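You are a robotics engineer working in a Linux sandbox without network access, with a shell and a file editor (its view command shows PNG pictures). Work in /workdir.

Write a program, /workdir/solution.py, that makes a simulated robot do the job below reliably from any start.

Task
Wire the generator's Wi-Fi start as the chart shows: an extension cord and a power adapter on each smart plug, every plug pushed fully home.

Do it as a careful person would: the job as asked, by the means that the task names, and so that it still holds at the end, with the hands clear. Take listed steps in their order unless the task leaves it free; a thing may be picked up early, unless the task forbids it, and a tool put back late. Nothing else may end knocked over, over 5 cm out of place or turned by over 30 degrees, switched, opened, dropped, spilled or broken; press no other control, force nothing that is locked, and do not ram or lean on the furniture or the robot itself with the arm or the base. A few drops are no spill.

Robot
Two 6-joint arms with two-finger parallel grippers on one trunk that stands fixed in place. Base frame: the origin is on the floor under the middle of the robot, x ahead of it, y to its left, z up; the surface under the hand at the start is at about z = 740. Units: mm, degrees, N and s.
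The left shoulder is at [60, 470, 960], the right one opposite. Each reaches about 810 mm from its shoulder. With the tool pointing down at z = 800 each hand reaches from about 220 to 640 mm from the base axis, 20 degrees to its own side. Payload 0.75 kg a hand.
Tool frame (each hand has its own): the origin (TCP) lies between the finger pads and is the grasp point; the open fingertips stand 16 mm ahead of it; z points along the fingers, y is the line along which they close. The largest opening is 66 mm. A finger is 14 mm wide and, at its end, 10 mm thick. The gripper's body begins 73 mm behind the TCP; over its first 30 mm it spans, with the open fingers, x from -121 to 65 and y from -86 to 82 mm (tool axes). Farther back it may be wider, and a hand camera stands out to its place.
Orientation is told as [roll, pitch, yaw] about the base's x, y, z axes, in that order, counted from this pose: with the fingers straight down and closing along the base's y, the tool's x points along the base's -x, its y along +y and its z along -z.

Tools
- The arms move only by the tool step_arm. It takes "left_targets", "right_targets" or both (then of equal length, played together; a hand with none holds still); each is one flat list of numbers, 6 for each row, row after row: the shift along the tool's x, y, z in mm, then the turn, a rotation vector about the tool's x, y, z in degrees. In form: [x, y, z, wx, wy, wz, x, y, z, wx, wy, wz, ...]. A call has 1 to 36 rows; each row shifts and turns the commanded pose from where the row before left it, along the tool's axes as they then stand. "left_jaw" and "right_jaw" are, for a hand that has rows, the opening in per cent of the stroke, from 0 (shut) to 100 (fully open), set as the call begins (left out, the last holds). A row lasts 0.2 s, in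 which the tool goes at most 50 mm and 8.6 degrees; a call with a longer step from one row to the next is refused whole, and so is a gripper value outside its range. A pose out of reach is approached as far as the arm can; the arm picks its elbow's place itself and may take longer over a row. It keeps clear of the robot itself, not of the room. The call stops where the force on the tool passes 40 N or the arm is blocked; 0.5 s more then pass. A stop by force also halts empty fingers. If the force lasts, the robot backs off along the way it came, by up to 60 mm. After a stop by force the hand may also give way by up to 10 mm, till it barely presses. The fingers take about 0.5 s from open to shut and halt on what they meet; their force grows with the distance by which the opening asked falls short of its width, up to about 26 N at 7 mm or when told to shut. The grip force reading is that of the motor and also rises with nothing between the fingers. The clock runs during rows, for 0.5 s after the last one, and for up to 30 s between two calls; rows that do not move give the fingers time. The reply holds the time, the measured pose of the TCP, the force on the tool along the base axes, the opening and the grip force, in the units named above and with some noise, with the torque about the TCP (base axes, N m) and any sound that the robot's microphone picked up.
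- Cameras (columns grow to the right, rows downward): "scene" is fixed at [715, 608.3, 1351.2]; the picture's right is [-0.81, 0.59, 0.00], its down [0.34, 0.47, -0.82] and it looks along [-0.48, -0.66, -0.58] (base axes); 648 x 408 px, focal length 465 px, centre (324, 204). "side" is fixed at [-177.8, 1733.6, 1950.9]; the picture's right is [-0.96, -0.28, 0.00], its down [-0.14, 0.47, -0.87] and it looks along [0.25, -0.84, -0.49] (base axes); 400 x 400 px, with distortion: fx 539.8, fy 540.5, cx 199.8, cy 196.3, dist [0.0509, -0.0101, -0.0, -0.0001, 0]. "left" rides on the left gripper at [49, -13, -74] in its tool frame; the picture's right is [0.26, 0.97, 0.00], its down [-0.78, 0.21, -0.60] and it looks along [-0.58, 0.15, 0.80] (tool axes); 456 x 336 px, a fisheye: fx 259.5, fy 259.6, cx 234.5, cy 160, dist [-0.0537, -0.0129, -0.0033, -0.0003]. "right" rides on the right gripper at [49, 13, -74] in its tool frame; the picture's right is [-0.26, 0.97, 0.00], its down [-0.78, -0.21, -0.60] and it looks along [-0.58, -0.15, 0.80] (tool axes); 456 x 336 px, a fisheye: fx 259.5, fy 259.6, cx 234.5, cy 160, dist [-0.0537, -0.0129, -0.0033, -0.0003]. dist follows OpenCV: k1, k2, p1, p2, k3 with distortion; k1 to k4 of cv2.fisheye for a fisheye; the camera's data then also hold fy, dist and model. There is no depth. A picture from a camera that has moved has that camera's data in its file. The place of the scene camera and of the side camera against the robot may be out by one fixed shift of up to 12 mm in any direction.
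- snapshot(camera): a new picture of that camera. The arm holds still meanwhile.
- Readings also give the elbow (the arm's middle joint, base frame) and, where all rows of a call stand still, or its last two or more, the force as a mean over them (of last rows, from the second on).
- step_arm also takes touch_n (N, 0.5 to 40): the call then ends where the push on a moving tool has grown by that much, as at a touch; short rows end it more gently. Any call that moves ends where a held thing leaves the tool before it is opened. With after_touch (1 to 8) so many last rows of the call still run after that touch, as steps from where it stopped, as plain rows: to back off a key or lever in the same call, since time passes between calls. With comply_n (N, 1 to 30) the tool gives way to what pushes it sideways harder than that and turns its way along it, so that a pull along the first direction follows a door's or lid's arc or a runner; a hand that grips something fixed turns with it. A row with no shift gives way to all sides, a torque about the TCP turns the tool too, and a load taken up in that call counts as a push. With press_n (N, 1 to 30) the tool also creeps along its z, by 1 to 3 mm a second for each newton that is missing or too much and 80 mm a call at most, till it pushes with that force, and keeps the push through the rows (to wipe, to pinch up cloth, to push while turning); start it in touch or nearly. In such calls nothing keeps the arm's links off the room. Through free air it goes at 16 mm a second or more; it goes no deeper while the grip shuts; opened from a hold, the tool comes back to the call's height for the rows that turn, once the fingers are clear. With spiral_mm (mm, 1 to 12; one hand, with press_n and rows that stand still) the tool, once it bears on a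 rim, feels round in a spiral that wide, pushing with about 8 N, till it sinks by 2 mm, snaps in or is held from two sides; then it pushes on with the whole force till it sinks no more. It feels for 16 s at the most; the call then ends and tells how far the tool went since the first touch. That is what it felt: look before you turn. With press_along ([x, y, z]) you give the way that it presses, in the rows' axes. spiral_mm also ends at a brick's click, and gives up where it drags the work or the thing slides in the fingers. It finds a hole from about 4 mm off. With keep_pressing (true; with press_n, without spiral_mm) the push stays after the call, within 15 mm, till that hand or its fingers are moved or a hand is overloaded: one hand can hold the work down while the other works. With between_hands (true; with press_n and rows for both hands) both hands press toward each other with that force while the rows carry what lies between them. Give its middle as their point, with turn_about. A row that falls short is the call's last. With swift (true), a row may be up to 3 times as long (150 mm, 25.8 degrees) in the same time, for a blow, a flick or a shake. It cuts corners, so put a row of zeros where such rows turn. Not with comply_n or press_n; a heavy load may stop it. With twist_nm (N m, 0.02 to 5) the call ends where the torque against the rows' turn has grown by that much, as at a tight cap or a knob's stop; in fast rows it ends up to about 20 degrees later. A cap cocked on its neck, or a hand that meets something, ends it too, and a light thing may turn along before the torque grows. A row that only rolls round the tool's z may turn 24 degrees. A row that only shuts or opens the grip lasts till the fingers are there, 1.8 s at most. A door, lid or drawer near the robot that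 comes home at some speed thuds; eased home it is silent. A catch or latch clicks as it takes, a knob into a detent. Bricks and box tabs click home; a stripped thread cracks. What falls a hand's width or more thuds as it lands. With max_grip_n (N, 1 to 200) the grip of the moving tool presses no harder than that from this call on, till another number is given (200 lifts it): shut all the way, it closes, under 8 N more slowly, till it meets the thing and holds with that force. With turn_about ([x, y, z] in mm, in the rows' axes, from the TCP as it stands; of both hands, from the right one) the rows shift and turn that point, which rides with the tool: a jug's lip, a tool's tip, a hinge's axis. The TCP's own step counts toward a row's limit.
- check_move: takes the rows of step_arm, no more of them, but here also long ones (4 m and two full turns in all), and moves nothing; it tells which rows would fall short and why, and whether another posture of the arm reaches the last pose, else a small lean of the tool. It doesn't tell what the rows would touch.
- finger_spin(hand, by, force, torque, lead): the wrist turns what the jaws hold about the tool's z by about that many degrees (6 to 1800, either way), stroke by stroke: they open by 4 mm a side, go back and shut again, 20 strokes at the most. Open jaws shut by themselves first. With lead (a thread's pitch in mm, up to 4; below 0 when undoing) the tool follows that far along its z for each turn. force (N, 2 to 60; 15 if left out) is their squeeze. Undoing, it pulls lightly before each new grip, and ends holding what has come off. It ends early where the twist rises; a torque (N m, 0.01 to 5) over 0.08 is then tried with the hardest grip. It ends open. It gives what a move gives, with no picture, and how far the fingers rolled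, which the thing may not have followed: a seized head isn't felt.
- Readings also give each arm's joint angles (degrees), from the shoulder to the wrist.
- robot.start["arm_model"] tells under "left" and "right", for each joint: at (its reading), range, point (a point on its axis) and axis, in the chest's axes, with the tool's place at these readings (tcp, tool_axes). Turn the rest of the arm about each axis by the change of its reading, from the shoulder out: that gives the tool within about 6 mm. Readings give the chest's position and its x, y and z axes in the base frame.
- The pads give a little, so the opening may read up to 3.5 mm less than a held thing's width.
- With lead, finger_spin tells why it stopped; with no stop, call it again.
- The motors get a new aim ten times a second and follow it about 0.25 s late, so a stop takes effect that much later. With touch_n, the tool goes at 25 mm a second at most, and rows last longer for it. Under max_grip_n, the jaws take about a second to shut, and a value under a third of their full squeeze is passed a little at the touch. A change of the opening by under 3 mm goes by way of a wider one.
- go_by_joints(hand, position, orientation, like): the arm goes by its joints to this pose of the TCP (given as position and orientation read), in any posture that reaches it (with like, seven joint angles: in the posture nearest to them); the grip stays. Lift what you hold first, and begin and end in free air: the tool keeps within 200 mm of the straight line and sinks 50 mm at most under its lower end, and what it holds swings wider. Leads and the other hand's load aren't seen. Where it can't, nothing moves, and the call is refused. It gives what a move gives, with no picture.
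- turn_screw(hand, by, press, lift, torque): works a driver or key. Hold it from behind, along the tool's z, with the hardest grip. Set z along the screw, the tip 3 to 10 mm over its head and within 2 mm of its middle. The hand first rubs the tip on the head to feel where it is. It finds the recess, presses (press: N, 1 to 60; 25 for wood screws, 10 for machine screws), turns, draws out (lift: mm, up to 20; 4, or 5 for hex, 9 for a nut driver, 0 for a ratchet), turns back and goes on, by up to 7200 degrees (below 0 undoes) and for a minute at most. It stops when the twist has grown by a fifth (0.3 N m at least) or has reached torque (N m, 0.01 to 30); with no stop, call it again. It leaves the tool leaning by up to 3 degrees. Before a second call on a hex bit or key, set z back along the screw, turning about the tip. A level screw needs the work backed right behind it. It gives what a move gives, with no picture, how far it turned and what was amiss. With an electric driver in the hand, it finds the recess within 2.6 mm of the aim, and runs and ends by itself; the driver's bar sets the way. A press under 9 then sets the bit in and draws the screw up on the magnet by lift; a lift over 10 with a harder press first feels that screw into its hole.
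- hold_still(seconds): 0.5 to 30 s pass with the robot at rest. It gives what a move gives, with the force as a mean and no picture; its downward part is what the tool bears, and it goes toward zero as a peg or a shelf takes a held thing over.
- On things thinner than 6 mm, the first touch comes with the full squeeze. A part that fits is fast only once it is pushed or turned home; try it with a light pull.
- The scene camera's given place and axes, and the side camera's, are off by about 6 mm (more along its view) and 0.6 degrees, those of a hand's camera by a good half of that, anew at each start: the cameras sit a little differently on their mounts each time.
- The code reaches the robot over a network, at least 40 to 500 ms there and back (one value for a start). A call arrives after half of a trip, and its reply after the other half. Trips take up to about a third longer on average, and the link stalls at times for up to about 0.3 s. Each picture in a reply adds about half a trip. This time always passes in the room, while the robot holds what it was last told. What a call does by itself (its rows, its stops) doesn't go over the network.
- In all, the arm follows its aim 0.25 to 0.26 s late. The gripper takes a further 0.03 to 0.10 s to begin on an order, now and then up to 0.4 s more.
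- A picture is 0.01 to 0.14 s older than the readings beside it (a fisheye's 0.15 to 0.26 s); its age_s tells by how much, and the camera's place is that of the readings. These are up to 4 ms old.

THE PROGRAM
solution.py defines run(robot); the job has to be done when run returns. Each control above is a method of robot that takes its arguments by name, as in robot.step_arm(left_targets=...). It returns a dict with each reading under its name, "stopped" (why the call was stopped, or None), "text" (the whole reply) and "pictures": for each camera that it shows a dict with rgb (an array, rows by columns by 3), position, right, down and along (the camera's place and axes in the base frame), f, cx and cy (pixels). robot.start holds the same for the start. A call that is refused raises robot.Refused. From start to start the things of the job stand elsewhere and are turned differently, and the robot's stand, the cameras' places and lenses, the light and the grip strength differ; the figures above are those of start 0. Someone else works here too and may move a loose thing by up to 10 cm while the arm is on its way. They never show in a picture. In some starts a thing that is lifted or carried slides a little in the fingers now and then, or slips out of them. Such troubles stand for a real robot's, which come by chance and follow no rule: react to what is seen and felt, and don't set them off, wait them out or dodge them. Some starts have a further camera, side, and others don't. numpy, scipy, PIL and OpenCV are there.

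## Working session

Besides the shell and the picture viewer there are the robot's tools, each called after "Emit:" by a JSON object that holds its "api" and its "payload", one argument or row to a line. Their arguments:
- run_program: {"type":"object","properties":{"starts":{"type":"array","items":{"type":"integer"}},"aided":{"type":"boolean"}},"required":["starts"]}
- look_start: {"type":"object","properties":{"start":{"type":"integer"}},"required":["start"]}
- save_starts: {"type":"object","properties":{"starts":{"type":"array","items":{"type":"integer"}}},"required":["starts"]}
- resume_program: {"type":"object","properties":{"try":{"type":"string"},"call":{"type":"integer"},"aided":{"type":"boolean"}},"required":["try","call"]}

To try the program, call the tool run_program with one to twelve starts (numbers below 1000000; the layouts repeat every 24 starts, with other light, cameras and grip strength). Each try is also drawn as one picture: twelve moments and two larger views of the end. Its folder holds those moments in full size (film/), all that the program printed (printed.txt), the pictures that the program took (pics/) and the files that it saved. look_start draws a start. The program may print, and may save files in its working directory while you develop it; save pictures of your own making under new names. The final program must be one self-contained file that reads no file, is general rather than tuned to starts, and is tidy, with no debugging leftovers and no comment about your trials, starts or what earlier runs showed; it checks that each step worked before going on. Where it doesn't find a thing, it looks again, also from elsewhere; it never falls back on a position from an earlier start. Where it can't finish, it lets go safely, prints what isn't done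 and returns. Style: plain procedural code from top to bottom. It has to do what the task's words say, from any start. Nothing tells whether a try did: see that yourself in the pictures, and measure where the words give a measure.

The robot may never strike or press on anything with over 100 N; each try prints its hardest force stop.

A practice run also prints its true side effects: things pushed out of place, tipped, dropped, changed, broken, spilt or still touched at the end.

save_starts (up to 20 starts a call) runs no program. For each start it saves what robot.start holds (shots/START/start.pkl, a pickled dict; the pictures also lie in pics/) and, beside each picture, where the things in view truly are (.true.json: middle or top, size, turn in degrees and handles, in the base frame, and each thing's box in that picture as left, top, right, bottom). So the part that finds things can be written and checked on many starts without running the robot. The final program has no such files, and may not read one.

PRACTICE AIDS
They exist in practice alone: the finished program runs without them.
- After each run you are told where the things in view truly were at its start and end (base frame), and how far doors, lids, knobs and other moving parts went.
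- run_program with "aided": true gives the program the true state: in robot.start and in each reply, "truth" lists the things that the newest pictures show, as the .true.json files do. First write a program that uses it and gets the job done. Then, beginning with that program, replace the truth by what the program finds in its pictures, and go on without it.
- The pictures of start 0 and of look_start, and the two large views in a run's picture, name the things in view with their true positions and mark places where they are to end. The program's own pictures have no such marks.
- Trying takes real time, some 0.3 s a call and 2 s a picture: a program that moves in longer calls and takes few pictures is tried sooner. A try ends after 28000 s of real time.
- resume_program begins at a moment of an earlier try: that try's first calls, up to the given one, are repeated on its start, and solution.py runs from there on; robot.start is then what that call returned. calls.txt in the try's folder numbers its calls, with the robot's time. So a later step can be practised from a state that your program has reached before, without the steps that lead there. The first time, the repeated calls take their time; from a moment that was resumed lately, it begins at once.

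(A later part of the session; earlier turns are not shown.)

```bash
cd /workdir; cat src/h_handle.py
```

```text
# ---------------------------------------------------------------- picking up and putting down

# The fingers lean toward the thing's x axis turned by facing and swing; the pads meet it at point, where it is
# width across; the fingertips stay above the bench by clear; the wrist is wound up by no more than twist.
Grasp = namedtuple('Grasp', 'point width facing swing tilt clear cost twist', defaults=[360])
PIVOT = pose((0, 0, 8))  # where the pads pinch, in the tool's axes
CORDED_TWIST = 50  # a wrist wound farther would have to swing a cord the long way round
CORD_END = (25.8, 20.5)  # the opening of fingers that are shut across its width and across its height
PADS = {'cord': ((-14, 0), 26.6, 2.), 'barrel': ((-12, 0), 12.6, 1.5),
        'smart plug': ((-18.5, 5.1), 61.7, 3.), 'adapter': ((-18, 0), 55.4, 3.)}


def working_grasps(name, facing=0):
    """The grasps that leave a thing's mating face free and in the camera's sight."""
    point, width, clear = PADS[family(name)]
    swings = {'barrel': (0, 5, -5, 10, -10, 20, -20), 'cord': (0, 4, -4)}.get(family(name), (0,))
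    corded = any(family(other) != 'smart plug' for other, _ in members(name))
    most = CORDED_TWIST if corded else 360
    costs = (0, .3, .05, .3, .75) if name in CORD_PLUGS or 'barrel' in name else (0, .15, .15, .4, .45)
    return [Grasp(point, width, facing, swing, tilt, clear, abs(swing) * width / 300 + cost, most)
            for tilt, cost in zip((35, 32, 39, 43, 29.5), costs) for swing in swings]


def next_grasps(name):
    """The hand and the plainest grasp for a loose thing's next joint, if it has one to make."""
    joined = [family(other) for other, _ in members(name)]
    if joined[0] == 'smart plug':
        takers = [('left', 180)] if 'adapter' not in joined else [('right', 0)] if 'cord' not in joined else []
    else:
        takers = [('left' if joined[0] == 'cord' else 'right', 0)]
    return [(hand, working_grasps(name, facing)[0]) for hand, facing in takers]


def carrying_grasps(name, by_cord=False):
    """The grasps that serve just to move a thing: also above a cord that lies beside it, by its tail or prongs,
    or across its faces. Or else those by its cord."""
    point, width, clear = PADS[family(name)]
    holds = {'cord': [(point, width, 0, 3, 0), (point, width, 0, 9, .15), ((-40, 0), 17, 0, 3, .3)]
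             + [((-6, y), width, 0, 6, .4) for y in (-3, 3)],
             'barrel': [(point, width, 0, clear, 0)],
             'smart plug': [(point, width, 0, 9, 0), ((-18.5, 22), 37.1, 90, 9, .1), ((-18.5, -19), 37.1, 90, 9, .2)],
             'adapter': [(point, width, 0, 9, 0)] + [((-18, y), 35.9, 90, 9, .2) for y in (-20, 20)]}[family(name)]
    if by_cord:
        holds = [((x, 0), 8, 0, 1.5, -x / 150) for x in (-70, -95, -120, -145) if family(name) == 'cord']
    grasps = [Grasp(point, width, facing + flip, swing, tilt, clear, cost + abs(tilt) / 150 + abs(swing) / 40)
              for point, width, facing, clear, cost in holds if not facing or len(members(name)) == 1
              for flip in (0, 180) for swing in ((0, 12, -12) if width < 40 else (0,))
              for tilt in (0, 12, -12, 24, -24, 35, -35, -43, -50)]
    if name in CORD_PLUGS and not by_cord:
        grasps += [Grasp((13, 0), 14, facing, 0, tilt, 3, .7)
                   for facing, tilt in ((180, 24), (180, 35), (0, -24), (0, -35), (0, -43))]
    return [grasp for grasp in grasps if in_sight(name, grasp)]


def in_sight(name, grasp):
    """Whether the camera sees the thing well from just above a grasp."""
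    camera = hovering(grasp_pose(name, np.eye(4), grasp), 25) @ MOUNTS['left']
    _, down, along = middle(SHAPES[kind_of(name)], inverse(camera))
    return abs(down) < .6 * along


def grasp_opening(grasp):
    spare = 20 if grasp.facing % 180 or grasp.point[0] < -50 else 11
    return min(round(grasp.width + spare + abs(grasp.swing) / 4), STROKE)


def grasp_pose(name, T, grasp):
    """The tool's pose for a grasp on a thing that lies at T."""
    up = T[:3, 2] * np.sign(T[2, 2]) if family(name) in ('smart plug', 'adapter') else np.array((0, 0, 1.))
    side = np.cross(up, T[:3, 0]) / length(np.cross(up, T[:3, 0]))
    frame = pose(carry(T, (*grasp.point, 0)), np.c_[T[:3, 0], side, np.cross(T[:3, 0], side)])
    tilt = np.radians(grasp.tilt)
    reach = (SHAPES[kind_of(name)]['rest'] - grasp.clear - 7 * abs(np.sin(tilt))) / np.cos(tilt)
    return frame @ leaning((0, 0, 0), grasp.facing + grasp.swing, grasp.tilt) @ pose((0, 0, reach - 16))


def downward(T):
    """The way to come down to a grasp so that the camera keeps the thing in sight."""
    way = T[:3, :3] @ (-.574, 0, .819) - (0, 0, 1)
    return way / length(way)


def hovering(T, height):
    return pose(height * downward(T) / downward(T)[2]) @ T


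def grasp_ease(hand, name, T, grasp, room):
    goal = grasp_pose(name, T, grasp)
    if twist(hand, goal) > grasp.twist:
        return -1
    return ease(hand, [goal, hovering(goal, 25), hovering(goal, 50)], hand_points(grasp_opening(grasp)), room, floor=-6)


def best_grasps(hands, name, grasps, room, least):
    """The hands and grasps that can take a thing where it lies with the least ease given, the best first."""
    rated = [(grasp.cost - freedom + FUMBLES.count((hand, name, grasp.point, grasp.facing)), hand, grasp)
             for hand in hands for grasp in grasps
             for freedom in [grasp_ease(hand, name, PLACES[name], grasp, room)] if freedom > least]
    return [(hand, grasp) for _, hand, grasp in sorted(rated)]


def places_near(name, T, turns):
    """Flat poses for a thing round about a pose, each with how far off it is, the nearest first."""
    shifts = np.arange(-200, 201, 20)
    shape = SHAPES[kind_of(name)]
    centre = middle(shape, np.eye(4)) * (1, 1, 0)
    x, y, _ = carry(T, centre)
    for way, dx, dy, yaw in sorted((np.hypot(dx, dy) + abs(yaw), dx, dy, yaw)
                                   for dx, dy, yaw in product(shifts, shifts, turns)):
        place = pose((x + dx, y + dy, BENCH + shape['rest']), (0, 0, heading(T) + yaw)) @ pose(-centre)
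        if EDGES['near'] < x + dx < 580 and -420 < y + dy < 330 and tethered(name, place):
            yield way, place


def settled(name, T, grasp):
    """Where a thing comes to rest that is moved to T. A cord springs its end round toward the line from its bend."""
    if family(name) != 'cord':
        return T
    was = heading(PLACES[name])
    aside = (turn((0, 0, -was)) @ (T[:3, 3] - PLACES[name][:3, 3]))[1]
    spring = wrap(was + np.degrees(np.arctan(aside / BEND)) - heading(T)) * (.55 if grasp.point[0] > -20 else .9)
    return T @ pose((-40, 0, 0), (0, 0, spring)) @ pose((40, 0, 0))


def graspable(hand, name, grasps, without=()):
    """A test of places, from 0 to 1: could the hand take the thing there, even if its cord springs it round a bit?"""
    room = obstacles([name, *without])
    springs = (0, 12, -12) if family(name) in ('cord', 'barrel') else (0,)

    def able(T, yaw, least):
        return any(grasp_ease(hand, name, T @ pose(rotation=(0, 0, yaw)), grasp, room) > least for grasp in grasps)

    return lambda T: able(T, 0, .5) and np.mean([able(T, yaw, .1) for yaw in springs])


def out_of_the_way(name, other, grasp):
    """A test of places: would the thing there leave room for a grasp on another?"""
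    solids = np.array([walls(carry(T, solid)) for member, T in members(name)
                       for solid in [bounds(kind_of(member))] + [brick(*TRAIL)] * (family(member) == 'cord')])
    points = hand_points(grasp_opening(grasp))
    return lambda T: outside(carry(inverse(T) @ grasp_pose(other, towed(other, name, T), grasp), points), solids) > 8


def towing(name, plug):
    """A test of places for a smart plug on a cord: could the cord's plug then be taken?"""
    hand, grasp = next_grasps(plug)[0]
    aside, within = out_of_the_way(name, plug, grasp), graspable(hand, plug, [grasp], [name])
    return lambda T: aside(T) and within(towed(plug, name, T))


def repeats(name, T):
    return sum(other == name and length(point - T[:3, 3]) < 45 for other, point in LAID)


def loose_others(name):
    """The other things that are not plugged in, the nearest first."""
    return sorted((other for other in PLACES if ' ' in other and other != name and other not in SEATS),
                  key=lambda other: length(PLACES[other][:3, 3] - PLACES[name][:3, 3]))


def free_place(hand, name, grasp, suits):
    """The nearest place that passes a test, where a hand can lay a thing clear of others.
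    Places are shunned that spoil a grasp to come or a cord's shape, or from which it had to be moved again."""
    room, body = obstacles([name]), load_points(name)
    tows = {plug: towing(name, plug) for plug in loose_twins(name) if family(name) == 'smart plug'}
    wishes = [out_of_the_way(name, other, later) for other in loose_others(name) for taker, later in next_grasps(other)
              if other not in tows and grasp_ease(taker, other, PLACES[other], later, obstacles([name, other])) > .15]
    start = twist(hand, grasp_pose(name, PLACES[name], grasp))
    turns = (0, 15, -15, 30, -30) + ((45, -45) if cord_ends(name) else (60, -60, 90, -90, 135, -135, 180))
    hanging = max(overhang(name, PLACES[name]) + 10, 40)
    best, least = None, np.inf
    for way, T in places_near(name, PLACES[name], turns):
        if way > least:
            break
        rest = settled(name, T, grasp)
        placed = np.vstack([carry(T, body), carry(rest, body)])
        gap = clearance(placed, room)
        cost = way + 4 * max(30 - gap, 0) + 100 * repeats(name, T) + dragging(name, T) + 300 * crosses(name, rest)
        if (gap > 8 and cost < least and placed[:, 0].min() > EDGES['near'] + 7 and overhang(name, rest) < hanging
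                and suits(rest) and grasp_ease(hand, name, T, grasp, room) > .15
                and abs(twist(hand, grasp_pose(name, T, grasp)) - start) < 200):
            cost += (200 * (1 - suits(rest)) + 120 * sum(1 - test(rest) for test in tows.values())
                     + 70 * sum(not wish(rest) for wish in wishes))
            if cost < least:
                best, least = T, cost
    return best


def sight(hand, name, radius, least):
    """Looks at a thing from close by and notes where it lies."""
    view, shape = look(hand), shape_of(name)
    round_shape = family(name) in ('cord', 'barrel')
    turns = [(roll, 0, yaw) for yaw in ((-8, 0, 8) if radius > 10 else (0,))
             for roll in ((0, 90) if family(name) == 'cord' and radius > 10 else (0,))]
    found = refine(view, shape, PLACES[name], radius, (6, 6, 4, 10, 5, 6) if round_shape else (6, 6, 3, 2, 3, 6), turns)
    if found['match'] < (least if colour_share(view, shape, found['T']) > .5 else .75):
        raise Trouble(f'the {name} is not where it was')
    note_place(name, grounded(shape, found))


def fall_short(hand, goal):
    """How far a hand has stopped from its goal. If it has met something on the way down, it stops pressing on it."""
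    short = tool_now(hand)[:3, 3] - goal[:3, 3]
    if short[2] > 2.5:
        relax([hand])
    return short


def take(hand, name, grasp, working):
    """Comes down on a thing, guided by the camera, shuts the fingers and lifts it."""
    def goal():
        return grasp_pose(name, PLACES[name], grasp)

    height = 2 * SHAPES[kind_of(name)]['rest'] - grasp.clear + 4
    room_to_err = np.clip((grasp_opening(grasp) - grasp.width) / 6, .8, 2)
    travel(hand, hovering(goal(), height + 30), **jaw(hand, grasp_opening(grasp)))
    sight(hand, name, 30, .47 if working else .4)
    for attempt in range(8):
        run_up(hand, hovering(goal(), height), downward(goal()), attempt)
        sight(hand, name, 6, .47 if working else .4)
        miss = offset(inverse(hovering(goal(), height)) @ tool_now(hand))
        if abs(miss[1]) < room_to_err and length(miss[:3]) < 3 and length(miss[3:]) < 3:
            break
    else:
        raise Trouble(f'the hand does not settle over the {name}')
    for _ in range(2):
        drive({hand: onward(hand, goal())}, pace=8)
        if tool_now(hand)[2, 3] < goal()[2, 3] + 2.5 or force_now(hand)[2] > 7:
            break
    short = fall_short(hand, goal())
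    tips = carry(tool_now(hand), [(0, side * (opening_now(hand) / 2 + 2), 18) for side in (1, -1)])
    if length(short) < 13:
        grip(hand, 0)
    over, under = (10, grasp.width / 2) if not working else (10, 8.5) if family(name) == 'cord' else (3.5, 4)
    blocked = length(short) >= 13 or opening_now(hand) > grasp.width + over
    if blocked or short[2] > 4.5:
        SNAGS.extend(tips)
    if blocked:
        raise Trouble(f'something is in the way at the {name}')
    grasp = grasp._replace(swing=0, clear=grasp.clear + max(short[2] - 1, 0))
    flat = pose((0, 0, 0), (0 if PLACES[name][2, 2] > 0 or family(name) != 'smart plug' else 180, 0, 0))
    inside = inverse(grasp_pose(name, flat, grasp)) @ flat
    if opening_now(hand) < grasp.width - under:
        raise Trouble(f'the fingers did not shut squarely on the {name}')
    ARMS[hand].update(holds=name, grasp=inside, hold=grasp)
    for end, _ in cord_ends(name):
        CORDS.pop(end.split()[0], None)
    go_straight(hand, hovering(tool_now(hand), 30))


def held_pose(hand):
    return tool_now(hand) @ ARMS[hand]['grasp']


def held_shape(hand, host=None):
    """The shape of what a hand holds. Over a box its prongs look dark instead of bright."""
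    shape = shape_of(ARMS[hand]['holds'])
    return {**shape, 'solids': [(solid, 'black' if mix == 'white' and host in FIXTURES else mix)
                                for solid, mix in shape['solids']]}


def likely_rolls(hand):
    """The turns about its own axis that would make a held cord's end as wide as the fingers stand apart."""
    grasp, rolls = ARMS[hand]['grasp'], np.arange(-90, 90, 10)
    widths = abs(np.c_[np.cos(np.radians(rolls)), np.sin(np.radians(rolls))]) @ CORD_END
    misses = abs(widths - opening_now(hand)) + 2 * (rolls % 90 > 0)
    now = np.degrees(np.arctan2(grasp[1, 2], grasp[1, 1]))
    return (now - rolls[misses < misses.min() + 1.2] + 90) % 180 - 90


def check_grasp(hand, host=None):
    """Measures how the thing sits in the fingers, where it may have slid, pivoted or rolled, and that it sits well.
    At the host it has been measured before, and is taken to have shifted only if that fits better."""
    arm, view, shape = ARMS[hand], look(hand), held_shape(hand, host)
    corded = family(arm['holds']) == 'cord'
    pivots, rolls = (range(-12, 13, 3), likely_rolls(hand)) if corded else ([0], [0])
    guesses = [tool_now(hand) @ PIVOT @ pose(rotation=(0, angle, 0)) @ inverse(PIVOT) @ arm['grasp']
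               @ pose(rotation=(roll, 0, 0)) for angle in pivots for roll in rolls]
    found = max((refine(view, shape, T, 16, (4, 4, 4, 2, 2, 2)) for T in guesses), key=lambda found: found['match'])
    if host and min(map(abs, rolls)) < 7:
        steady = refine(view, shape, held_pose(hand), 0, (2, 2, 1, 1, 1, 1))
        found = steady if steady['match'] > found['match'] - (.025 if corded else .08) else found
    if found['match'] < (.3 if host else .5):
        raise Trouble(f'the {arm["holds"]} is not seen in the fingers')
    arm['grasp'] = arm['mount'] @ found['T']
    usual = (*arm['hold'].point, 4 * (family(arm['holds']) == 'barrel'))
    along, *across = (inverse(arm['grasp']) @ PIVOT)[:3, 3] - usual
    lean = np.degrees(np.arcsin(abs(arm['grasp'][2, 0])))
    if abs(along) > 7 or length(across) > 6 or not (22 < lean < 62 if host in FIXTURES else 25 < lean < 52):
        raise Trouble(f'the {arm["holds"]} has shifted in the fingers')
    if opening_now(hand) > np.ptp(carry(arm['grasp'], bounds(kind_of(arm['holds'])))[:, 1]) + 3:
        raise Trouble(f'something is caught beside the {arm["holds"]}')


def let_go(hand):
    """Opens the fingers and draws the hand back."""
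    arm = ARMS[hand]
    if arm['holds'] and arm['holds'] not in SEATS:
        note_place(arm['holds'], held_pose(hand))
    arm['holds'] = None
    grip(hand, opening_now(hand) + 12)
    T = tool_now(hand)
    go_straight(hand, raised(T @ pose((0, 0, -25)), 25))


def put_down(hand, T):
    arm = ARMS[hand]
    goal = grasp_pose(arm['holds'], T, arm['hold'])
    travel(hand, hovering(goal, 25), pace=25)
    go_straight(hand, goal, pace=8)
    fall_short(hand, goal)
    PLACES.update({end: towed(end, arm['holds'], T) for end in loose_twins(arm['holds'])})
    let_go(hand)


def lay_down(hand):
    """Puts what the hand holds on a free place near where it was last noted;
    a smart plug where it can be taken for its next joint."""
    name, grasp = ARMS[hand]['holds'], ARMS[hand]['hold']
    tests = [graspable(taker, name, [later]) for taker, later in next_grasps(name) if family(name) == 'smart plug']
    for suits in tests + [lambda T: True]:
        place = free_place(hand, name, grasp, suits)
        if place is not None:
            return put_down(hand, place)
    raise Trouble(f'there is no room for the {name}')


def fetch(movers, name, suits, shrink, seen_by=None, by_cord=False):
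    """Moves a thing, with one of the given hands, to a place that passes a test; tells whether it could."""
    grasps = carrying_grasps(name, by_cord)
    for mover, grasp in best_grasps(movers, name, grasps, obstacles([name], shrink=shrink), 0)[:12:2]:
        place = free_place(mover, name, grasp, lambda T: not crosses(name, T) and suits(T))
        if place is not None:
            park(OTHER[mover])
            if mover != seen_by:
                find(mover, name)
            FUMBLES.append((mover, name, grasp.point, grasp.facing))
            take(mover, name, grasp, False)
            put_down(mover, place)
            FUMBLES.pop()
            LAID.append((name, place[:3, 3]))
            if mover != seen_by:
                park(mover)
            return True
    return False


def tow(name, shrink):
    """Moves the smart plug on a cord so that the cord's plug comes within reach; tells whether it could."""
    return any(fetch(SIDE, host, towing(host, name), shrink) for host in loose_others(name)
               if family(host) == 'smart plug' and name in loose_twins(host))


def hand_over(hand, name):
    """If this hand cannot even lift a thing, has the other lay it where it can."""
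    grasps = carrying_grasps(name)
    plain = [grasp for grasp in grasps if grasp.tilt in (0, 35) and grasp.cost < .25]
    return (not best_grasps([hand], name, grasps, obstacles([name], shrink=8), 0)
            and fetch([OTHER[hand]], name, graspable(hand, name, plain), 8))


def make_way(hands, name, grasps, shrink):
    """Moves aside a loose neighbour that keeps the hands from these grasps on a thing; tells whether it could."""
    for other in loose_others(name)[:3]:
        for _, grasp in best_grasps(hands, name, grasps, obstacles([name, other]), .15)[:1]:
            aside = out_of_the_way(other, name, grasp)
            if not aside(PLACES[other]) and fetch(SIDE, other, aside, shrink):
                return True
    return False


def bring_closer(hand, name, facing):
    """Moves a thing at least part of the way to where a hand works best; tells whether it could."""
    def awkward(T):
        return length(T[:2, 3] - (410, 90 * SIDE[hand])) + 2 * abs(wrap(heading(T) + facing + 100 * SIDE[hand]))

    return fetch(SIDE, name, lambda T: awkward(T) < awkward(PLACES[name]) - 70, 8, hand)


def make_room(name):
    """Moves a near neighbour well away from a thing; tells whether it could."""
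    def away(T):
        return length(T[:3, 3] - PLACES[name][:3, 3])

    return any(fetch(SIDE, other, lambda T: away(T) > max(away(PLACES[other]) + 70, 200), 8)
               for other in loose_others(name)[:3] if away(PLACES[other]) < 220)


def unbury(name):
    """Moves a smart plug well aside, since it may lie on a thing that is not to be seen."""
    smart = min((other for other in loose_others(name) if family(other) == 'smart plug'),
                key=lambda other: length(PLACES[other][:3, 3] - PLACES[name][:3, 3]) + 90 * TRIED.count((name, other)))
    TRIED.append((name, smart))
    LAID.append((smart, PLACES[smart][:3, 3]))
    return any(fetch(SIDE, smart, lambda T: abs(T[axis, 3] - PLACES[smart][axis, 3]) > 75, 8) for axis in (0, 1))


def rearrange(hand, name, facing):
    """Moves a thing or a neighbour so that a hand may get at it; tells whether it could.
    The safest ways come first, but fall back each time they have been tried."""
    working, carrying = working_grasps(name, facing), carrying_grasps(name)
    within = graspable(hand, name, working[:1])
    ways = [(tow, name, 0), (fetch, SIDE, name, within, 0, hand), (make_way, [hand], name, working, 0), (tow, name, 8),
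            (fetch, SIDE, name, within, 8, hand), (make_way, SIDE, name, carrying, 8), (hand_over, hand, name),
            (fetch, SIDE, name, within, 0, hand, True), (bring_closer, hand, name, facing), (make_room, name)]
    for number in sorted(range(len(ways)), key=lambda number: number + 1.6 * TRIED.count((name, number))):
        TRIED.append((name, number))
        if ways[number][0](*ways[number][1:]):
            return True
        TRIED.pop()
    return False


def within_reach(hand, name, facing=0):
    """Finds a thing and rearranges until a working grasp is possible, if need be a tight one; returns that grasp.
    From a place where it has failed twice, the thing is moved in any case."""
    grasps = working_grasps(name, facing)
    busy = [other for other in SIDE if ARMS[other]['holds']]
    for moves in range(7):
        if not attempt_to(find, hand, name):
            if busy or not unbury(name):
                raise Trouble(f'the {name} is out of reach')
            find(hand, name)
        choices = best_grasps([hand], name, grasps, obstacles([name], busy), 0 if moves or busy else .15)
        hopeful = choices and (moves or repeats(name, PLACES[name]) < 2)
        if hopeful or busy or moves == 6 or not rearrange(hand, name, facing):
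            break
    choices = choices or best_grasps([hand], name, grasps, obstacles([name], busy, 8), 0)
    if not choices:
        raise Trouble(f'the {name} is out of reach')
    return choices[0][1]


def pick(hand, name, facing=0):
    """Takes a thing for a joint."""
    grasp = within_reach(hand, name, facing)
    LAID.append((name, PLACES[name][:3, 3]))
    take(hand, name, grasp, True)
    check_grasp(hand)
    LAID.pop()
```

```bash
cd /workdir; cat src/i_insert.py src/j_run.py
```

```text
# ---------------------------------------------------------------- plugging in
# A seat is the held thing's pose in its host's axes once it is home. The host is a box, or is held by the other hand.
# The link is the host's pose as the cameras measured it, in the axes of the hand that holds it or else of the base.

def holders(host):
    return [hand for hand in SIDE if ARMS[hand]['holds'] == host]


def anchor(host):
    return next((tool_now(hand) for hand in holders(host)), np.eye(4))


def prong_length(hand):
    return max(solid[:, 0].max() for solid, _ in SHAPES[kind_of(ARMS[hand]['holds'])]['solids'])


def prong_tips(hand, home):
    """How deep the prongs are in, and how far off the middle."""
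    return carry(inverse(home) @ held_pose(hand), (prong_length(hand), 0, 0))


def backed_off(hand, home, gap):
    """The tool's pose with the held thing this far short of home."""
    return home @ pose((-gap, 0, 0)) @ inverse(ARMS[hand]['grasp'])


def measure(hand, host, link, unsure=False):
    """Looks at the held thing and its host together; renews the grasps and returns the link."""
    hands = [hand] + holders(host)
    views = [look(looker) for looker in hands]
    shapes = [held_shape(hand, host), shape_of(host)]
    if host in FIXTURES:
        bare = max(carry(inverse(link), held_pose(hand)[:3, 3])[2], .5)
        shapes[0]['solids'] = [(np.minimum(solid, (bare, 99, 99)), mix) for solid, mix in shapes[0]['solids']]
    priors = ([inverse(held_pose(hand)) @ anchor(host) @ link]
              + [inverse(ARMS[looker]['mount']) @ ARMS[looker]['grasp'] for looker in hands])
    shifts = [(0, 0, 0), *(4 * np.eye(3)), *(-4 * np.eye(3))]
    starts = [pose(shift) @ priors[0] for shift in (shifts if unsure else shifts[:1])]
    if unsure and host in FIXTURES:
        found = refine(views[0], shapes[1], link, 28, (4, 4, 4, 2, 2, 2), covering=covers(shapes[0], priors[1]))
        starts = [inverse(priors[1]) @ found['T']]
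    slips = [firmness((1, 1, 1, 2, 2, 2))] * 2
    if host in FIXTURES:
        slips = [firmness((.3, .3, .3, .3, 2, .3), inverse(ARMS[hand]['grasp']) @ PIVOT)]
    stiffness = block_diag(firmness((4, 3, 3, 1.5, 1.5, 1.5)), *slips)
    poses, matches = max((fit_pair(views, shapes, [start] + priors[1:], priors, stiffness) for start in starts),
                         key=lambda result: sum(result[1][1::2]))
    for looker, T in zip(hands, poses[1:]):
        ARMS[looker]['grasp'] = ARMS[looker]['mount'] @ T
    link = inverse(anchor(host)) @ held_pose(hand) @ poses[0]
    astray = any(length(link[:3, 3] - ARMS[holder]['grasp'][:3, 3]) > 10 for holder in holders(host))
    if astray or min(matches[::2]) < .3 or max(matches[1::2]) < (.35 if unsure else .25):
        raise Trouble(f'the {ARMS[hand]["holds"]} is not seen at the {host}')
    return link


def bearing(hand, joints, change, home, force):
    """The aim at which the joints, turning on by a change, push along the prongs with a force."""
    return aim_for(hand, joints, np.clip(change / .03, -1, 1)) + give(hand, home[:3, 3], force * home[:3, 0])


def line_up(hand, host, seat, link):
    """Brings the prongs just before their holes; over a box a little beyond, since they skid back as they touch."""
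    aside = np.array((0, 1.1 * (host in FIXTURES)))
    for attempt in range(8):
        home = anchor(host) @ link @ seat @ pose((0, *aside))
        run_up(hand, backed_off(hand, home, prong_length(hand) + (1.8 if attempt else 3.5)), home[:3, 0], attempt)
        link = measure(hand, host, link)
        home = anchor(host) @ link @ seat
        if length(prong_tips(hand, home)[1:] - aside) < 1 and length(angles(inverse(home) @ held_pose(hand))) < 3:
            break
    return link


def slide(hand, home, spot):
    """Slides the prongs over the face under a light push, past a spot and back to it, and there pushes harder."""
    toward = spot - prong_tips(hand, home)[1:]
    shifts = [(1, *(toward + 2.7 * toward / length(toward))), (1, *toward), (2, *toward)]
    path = [joints_now(hand)]
    for shift in shifts:
        path.append(solve_near(hand, pose(home[:3, :3] @ shift) @ tool_now(hand), path[-1]))
    drive({hand: [bearing(hand, q, q - before, home, force)
                  for before, q, force in zip(path, path[1:], (4, 4, 10)) for _ in range(2)]}, pace=3)


def enter(hand, host, seat, link):
    """Slips the prongs into their holes with little force, feeling to and fro if they miss.
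    Returns the link if they are in."""
    link = line_up(hand, host, seat, link)
    home = anchor(host) @ link @ seat
    aims = onward(hand, pose(home[:3, 0] * (2 - prong_tips(hand, home)[0])) @ tool_now(hand))
    drive({hand: aims + [aims[-1] + give(hand, home[:3, 3], 5 * home[:3, 0])]}, pace=1.5)
    for spot in ((0, .6), (.3, .8), (.3, 3.5), (.3, -2), (1.3, 3), (-1, -1.5), (-1.3, 2), (1.3, -1), None):
        link = measure(hand, host, link)
        home = anchor(host) @ link @ seat
        if prong_tips(hand, home)[0] > 2.3:
            return link
        if spot:
            slide(hand, home, spot)
    return None


def push(hand, host, seat, link, most):
    """Pushes along the prongs, harder step by step, until they snap home."""
    braced = {holder: joints_now(holder) for holder in holders(host)}
    for force in (6, *range(12, most + 1, 3)):
        home = anchor(host) @ link @ seat
        gap = prong_length(hand) - prong_tips(hand, home)[0]
        if 'snap' in HEARD or gap < -4 or max(length(force_now(either)) for either in SIDE) > 33:
            break
        q, beyond = (solve(hand, backed_off(hand, home, gap - way)) for way in (1, 2))
        aims = {holder: [bearing(holder, joints, 0, home, -force)] for holder, joints in braced.items()}
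        drive({**aims, hand: [bearing(hand, q, beyond - q, home, force)]}, pace=2.5)


def push_home(hand, host, seat, link):
    """Pushes until the held thing is heard or seen to be home, easing off and lining it up anew in between.
    Tells whether it is in at all."""
    name = ARMS[hand]['holds']
    LOOSE.add(name)
    gaps = []
    for most in (30, 42, 48, 48):
        attempt_to(push, hand, host, seat, link, most)
        attempt_to(relax, [hand] + holders(host))
        if 'snap' not in HEARD:
            with suppress(Trouble):
                link = measure(hand, host, link)
                gaps.append(prong_length(hand) - prong_tips(hand, anchor(host) @ link @ seat)[0])
        if 'snap' in HEARD or len(gaps) > 2 and max(gaps[-2:]) < 1.3:
            LOOSE.discard(name)
            break
        if gaps and gaps[-1] > prong_length(hand) - 3:
            return False
    return True


def insert(hand, host, seat):
    """From just before its host, puts the held thing in. If it does not go in, draws it back and begins anew."""
    for _ in range(3):
        for holder in [hand] + holders(host):
            check_grasp(holder, host)
        link = next((ARMS[holder]['grasp'] for holder in holders(host)), PLACES[host])
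        near = backed_off(hand, anchor(host) @ link @ seat, prong_length(hand) + 9)
        go_straight(hand, near)
        if length(tool_now(hand)[:3, 3] - near[:3, 3]) > 22:
            raise Trouble(f'something is in the way at the {host}')
        HEARD.discard('snap')
        with suppress(Trouble):
            link = enter(hand, host, seat, measure(hand, host, link, True))
            if link is not None and push_home(hand, host, seat, link):
                return
        go_straight(hand, pose(-22 * held_pose(hand)[:3, 0]) @ tool_now(hand), pace=6)
    raise Trouble(f'the {ARMS[hand]["holds"]} does not enter the {host}')


def box_seat(hand, box, label):
    """Of the ways in which the held thing fits a box's socket, the one that the hand takes most freely."""
    room, points = obstacles(), hand_points(round(opening_now(hand)) + 12)
    rolls = range(0, 360, 15 if box == 'relay' else 180)
    seats = [pose((0, SOCKET_GAP * (1 if label == 'STOP' else -1), 0), turn((0, 0, roll)) @ turn((0, 90, 0)))
             for roll in rolls]

    def freedom(seat):
        poses = [backed_off(hand, PLACES[box] @ seat, gap) for gap in (9, 45)]
        return ease(hand, poses, points, room) + min(slack(solve(hand, T)) for T in poses) / 100

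    seat = max(seats, key=freedom)
    if freedom(seat) < 0:
        raise Trouble(f'the hand cannot reach {label} on the {box}')
    return seat


def leave_in_box(hand, box, seat):
    arm = ARMS[hand]
    SEATS[arm['holds']] = box, seat
    RELEASES[arm['holds']] = tool_now(hand), {key: arm[key] for key in ('holds', 'grasp', 'hold')}
    note_place(box, PLACES[box])
    let_go(hand)


def uncover(hand, name):
    """A cord that is in the outlet may have dragged its smart plug up to this plug or across its cord.
    Lays that smart plug farther back."""
    for smart in [host for socket, (host, _) in SEATS.items()
                  if 'socket' in socket and twin(socket) in SEATS]:
        find(hand, smart)
        find(hand, name)
        x, y, _ = PLACES[name][:3, 3]
        if PLACES[smart][0, 3] < x + 65 and y < PLACES['outlet'][1, 3]:
            fetch(SIDE, smart, lambda T: T[0, 3] > min(x + 90, 520) and abs(heading(T) - 90) < 35, 8, hand)


def plug_into_box(name, box, label):
    hand = FIXTURES[box]
    park(OTHER[hand])
    if name in CORD_PLUGS and not attempt_to(uncover, hand, name):
        recover()
    pick(hand, name)
    seat = box_seat(hand, box, label)
    travel(hand, backed_off(hand, PLACES[box] @ seat, 40), pace=25)
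    insert(hand, box, seat)
    leave_in_box(hand, box, seat)


def check_plug(name):
    """Takes hold of a plug in a box again, and pushes it home if it has come up. If it is gone, so is its seat."""
    (box, seat), (T, holding) = SEATS[name], RELEASES[name]
    hand = FIXTURES[box]
    park(OTHER[hand])
    travel(hand, T @ pose((0, 0, -45)), **jaw(hand, holding['hold'].width + 16))
    go_straight(hand, T, pace=8)
    grip(hand, 0)
    del SEATS[name]
    if opening_now(hand) < holding['hold'].width * .6:
        raise Trouble(f'the {name} has come out of the {box}')
    ARMS[hand].update(holding)
    HEARD.discard('snap')
    link, depth = held_pose(hand) @ inverse(seat), 0
    with suppress(Trouble):
        check_grasp(hand, box)
        link = measure(hand, box, PLACES[box], True)
        depth = prong_tips(hand, link @ seat)[0]
    if name in LOOSE or depth < prong_length(hand) - 1:
        push_home(hand, box, seat, link)
    if name in LOOSE:
        raise Trouble(f'the {name} does not go home')
    leave_in_box(hand, box, seat)


def meeting(host, seat):
    """The seat, or its upside down twin, and the tools' poses for joining what the hands hold.
    They meet low and close to where the host lay, so that a cord keeps its shape. A socket that has to be
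    rolled is rolled down toward its cord's other strand; the other way, that strand would flip across."""
    def tools(place, roll, seat):
        T = place @ pose(rotation=(roll, 0, 0))
        return {'left': T @ inverse(ARMS['left']['grasp'] @ seat), 'right': T @ inverse(ARMS['right']['grasp'])}

    def awkward(choice):
        poses = tools(np.eye(4), *choice)
        return max(T[2, 2] for T in poses.values()) + .2 * side * poses['left'][2, 1]

    side = sum(np.sign(carry(inverse(tool_now('left')), PLACES[plug][:3, 3])[1]) for plug in loose_twins(host))
    roll, seat = min(product(range(0, 360, 45), (seat, seat @ pose(rotation=(180, 0, 0)))), key=awkward)
    room, points = obstacles(), {hand: laden_points(hand) for hand in SIDE}
    near = PLACES[host] @ seat @ pose((-35, 0, 0))
    shifts = range(-180, 181, 30)
    places = sorted(product(shifts, shifts, (0, 20, 40, 70, 100), range(54, 127, 12)),
                    key=lambda place: length((place[0], place[1], 2 * place[2], 2.5 * (place[3] - heading(near)))))
    for least in (.7, .1):
        for x, y, z, yaw in places:
            poses = tools(pose((near[0, 3] + x, near[1, 3] + y, BENCH + 50 + z), (0, 0, yaw)), roll, seat)
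            away = pose(turn((0, 0, yaw)) @ (-40, 0, 0)) @ poses['right']
            if (tethered(ARMS['right']['holds'], poses['right'] @ ARMS['right']['grasp'])
                    and all(twist(hand, T) < CORDED_TWIST for hand, T in poses.items())
                    and ease('right', [poses['right'], away], points['right'], room, 10) > least
                    and ease('left', [poses['left']], points['left'], room, 10) > least):
                return seat, poses['left'], away
    raise Trouble('the hands have no room to meet')


def stand_by(other):
    """Lifts the right hand just clear of where the left has to go. Farther back it would run over its lead."""
    x, y, _ = tool_now('right')[:3, 3]
    edge = carry(other, hand_points(STROKE))[:, 1].min()
    travel('right', leaning((np.clip(x, 330, 500), min(y, edge - 90), BENCH + 80), 90, 35), pace=25)


def join(host, facing, name, seat):
    """Plugs a thing, with the right hand, into a host in the left, and lays both down by the smart plug."""
    park('right')
    grasp = within_reach('left', host, facing)
    park('left')
    pick('right', name)
    stand_by(grasp_pose(host, PLACES[host], grasp))
    pick('left', host, facing)
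    seat, left, right = meeting(host, seat)
    travel('left', left, pace=25)
    relax(['left'])
    travel('right', right, pace=25)
    insert('right', host, seat)
    if family(host) == 'smart plug':
        keeper, SEATS[name] = 'left', (host, seat)
    else:
        keeper, SEATS[host] = 'right', (name, inverse(seat))
    let_go(OTHER[keeper])
    if keeper == 'right':
        PLACES[twin(host)] = towed(twin(host), name, held_pose(keeper))
        glance('left', twin(host), PLACES[twin(host)][:3, 3], distance=230)
    park(OTHER[keeper])
    note_place(ARMS[keeper]['holds'], held_pose(keeper))
    lay_down(keeper)


# ---------------------------------------------------------------- the job

PATIENCE = 3000  # seconds after which no further step is begun


def free_hand(hand):
    """Draws a hand back, lays down what it still holds and takes it clear."""
    if ARMS[hand]['holds'] in set(PLACES) - set(SEATS) and opening_now(hand) > 6:
        go_straight(hand, pose(-25 * held_pose(hand)[:3, 0]) @ tool_now(hand))
        lay_down(hand)
    elif ARMS[hand]['holds'] or tool_now(hand)[2, 3] < BENCH + 80:
        let_go(hand)
    park(hand)


def recover():
    attempt_to(relax, SIDE)
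    for hand in ('right', 'left'):
        if not any(attempt_to(free_hand, hand) for _ in range(3)):
            attempt_to(let_go, hand)


def check_plugs():
    """Goes over the loose plugs in the boxes; over all of them if one was heard to come out."""
    doubtful = [name for name in RELEASES if name in SEATS and (name in LOOSE or 'pop' in HEARD)]
    HEARD.discard('pop')
    for name in doubtful:
        if not attempt_to(check_plug, name):
            recover()


def run(robot):
    if not survey(begin(robot)):
        print('Nothing is wired: not all parts were found.')
        return
    jobs = {f'{label} barrel': (plug_into_box, f'{label} barrel', 'relay', label) for label in ('START', 'STOP')}
    chains = [('START', 'green', 'green smart plug'), ('STOP', 'orange', 'red smart plug')]
    for label, colour, smart in chains:
        jobs[f'{label} adapter'] = (join, smart, 180, f'{label} adapter', pose((-37.1, 0, 0)))
        jobs[f'{colour} socket'] = (join, f'{colour} socket', 0, smart, pose(rotation=(0, 0, 180)))
    for label, colour, _ in chains[::-1]:
        jobs[f'{colour} plug'] = (plug_into_box, f'{colour} plug', 'outlet', label)
    for in_order in (True, True, False, False):
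        for number, (name, (job, *arguments)) in enumerate(jobs.items()):
            if in_order and name in CORD_PLUGS and not set(list(jobs)[:number]) <= set(SEATS):
                break
            for setbacks in (SNAGS, FUMBLES, TRIED, LAID):
                setbacks.clear()
            for _ in range(3):
                if name not in SEATS and ROBOT['reply']['time'] < PATIENCE and not attempt_to(job, *arguments):
                    recover()
        check_plugs()
    recover()
    missing = [name for name in jobs if name not in SEATS or (LOOSE & {name, SEATS[name][0]})]
    print('Not plugged in: ' + ', '.join(missing) + '.' if missing else 'Everything is plugged in.')
```

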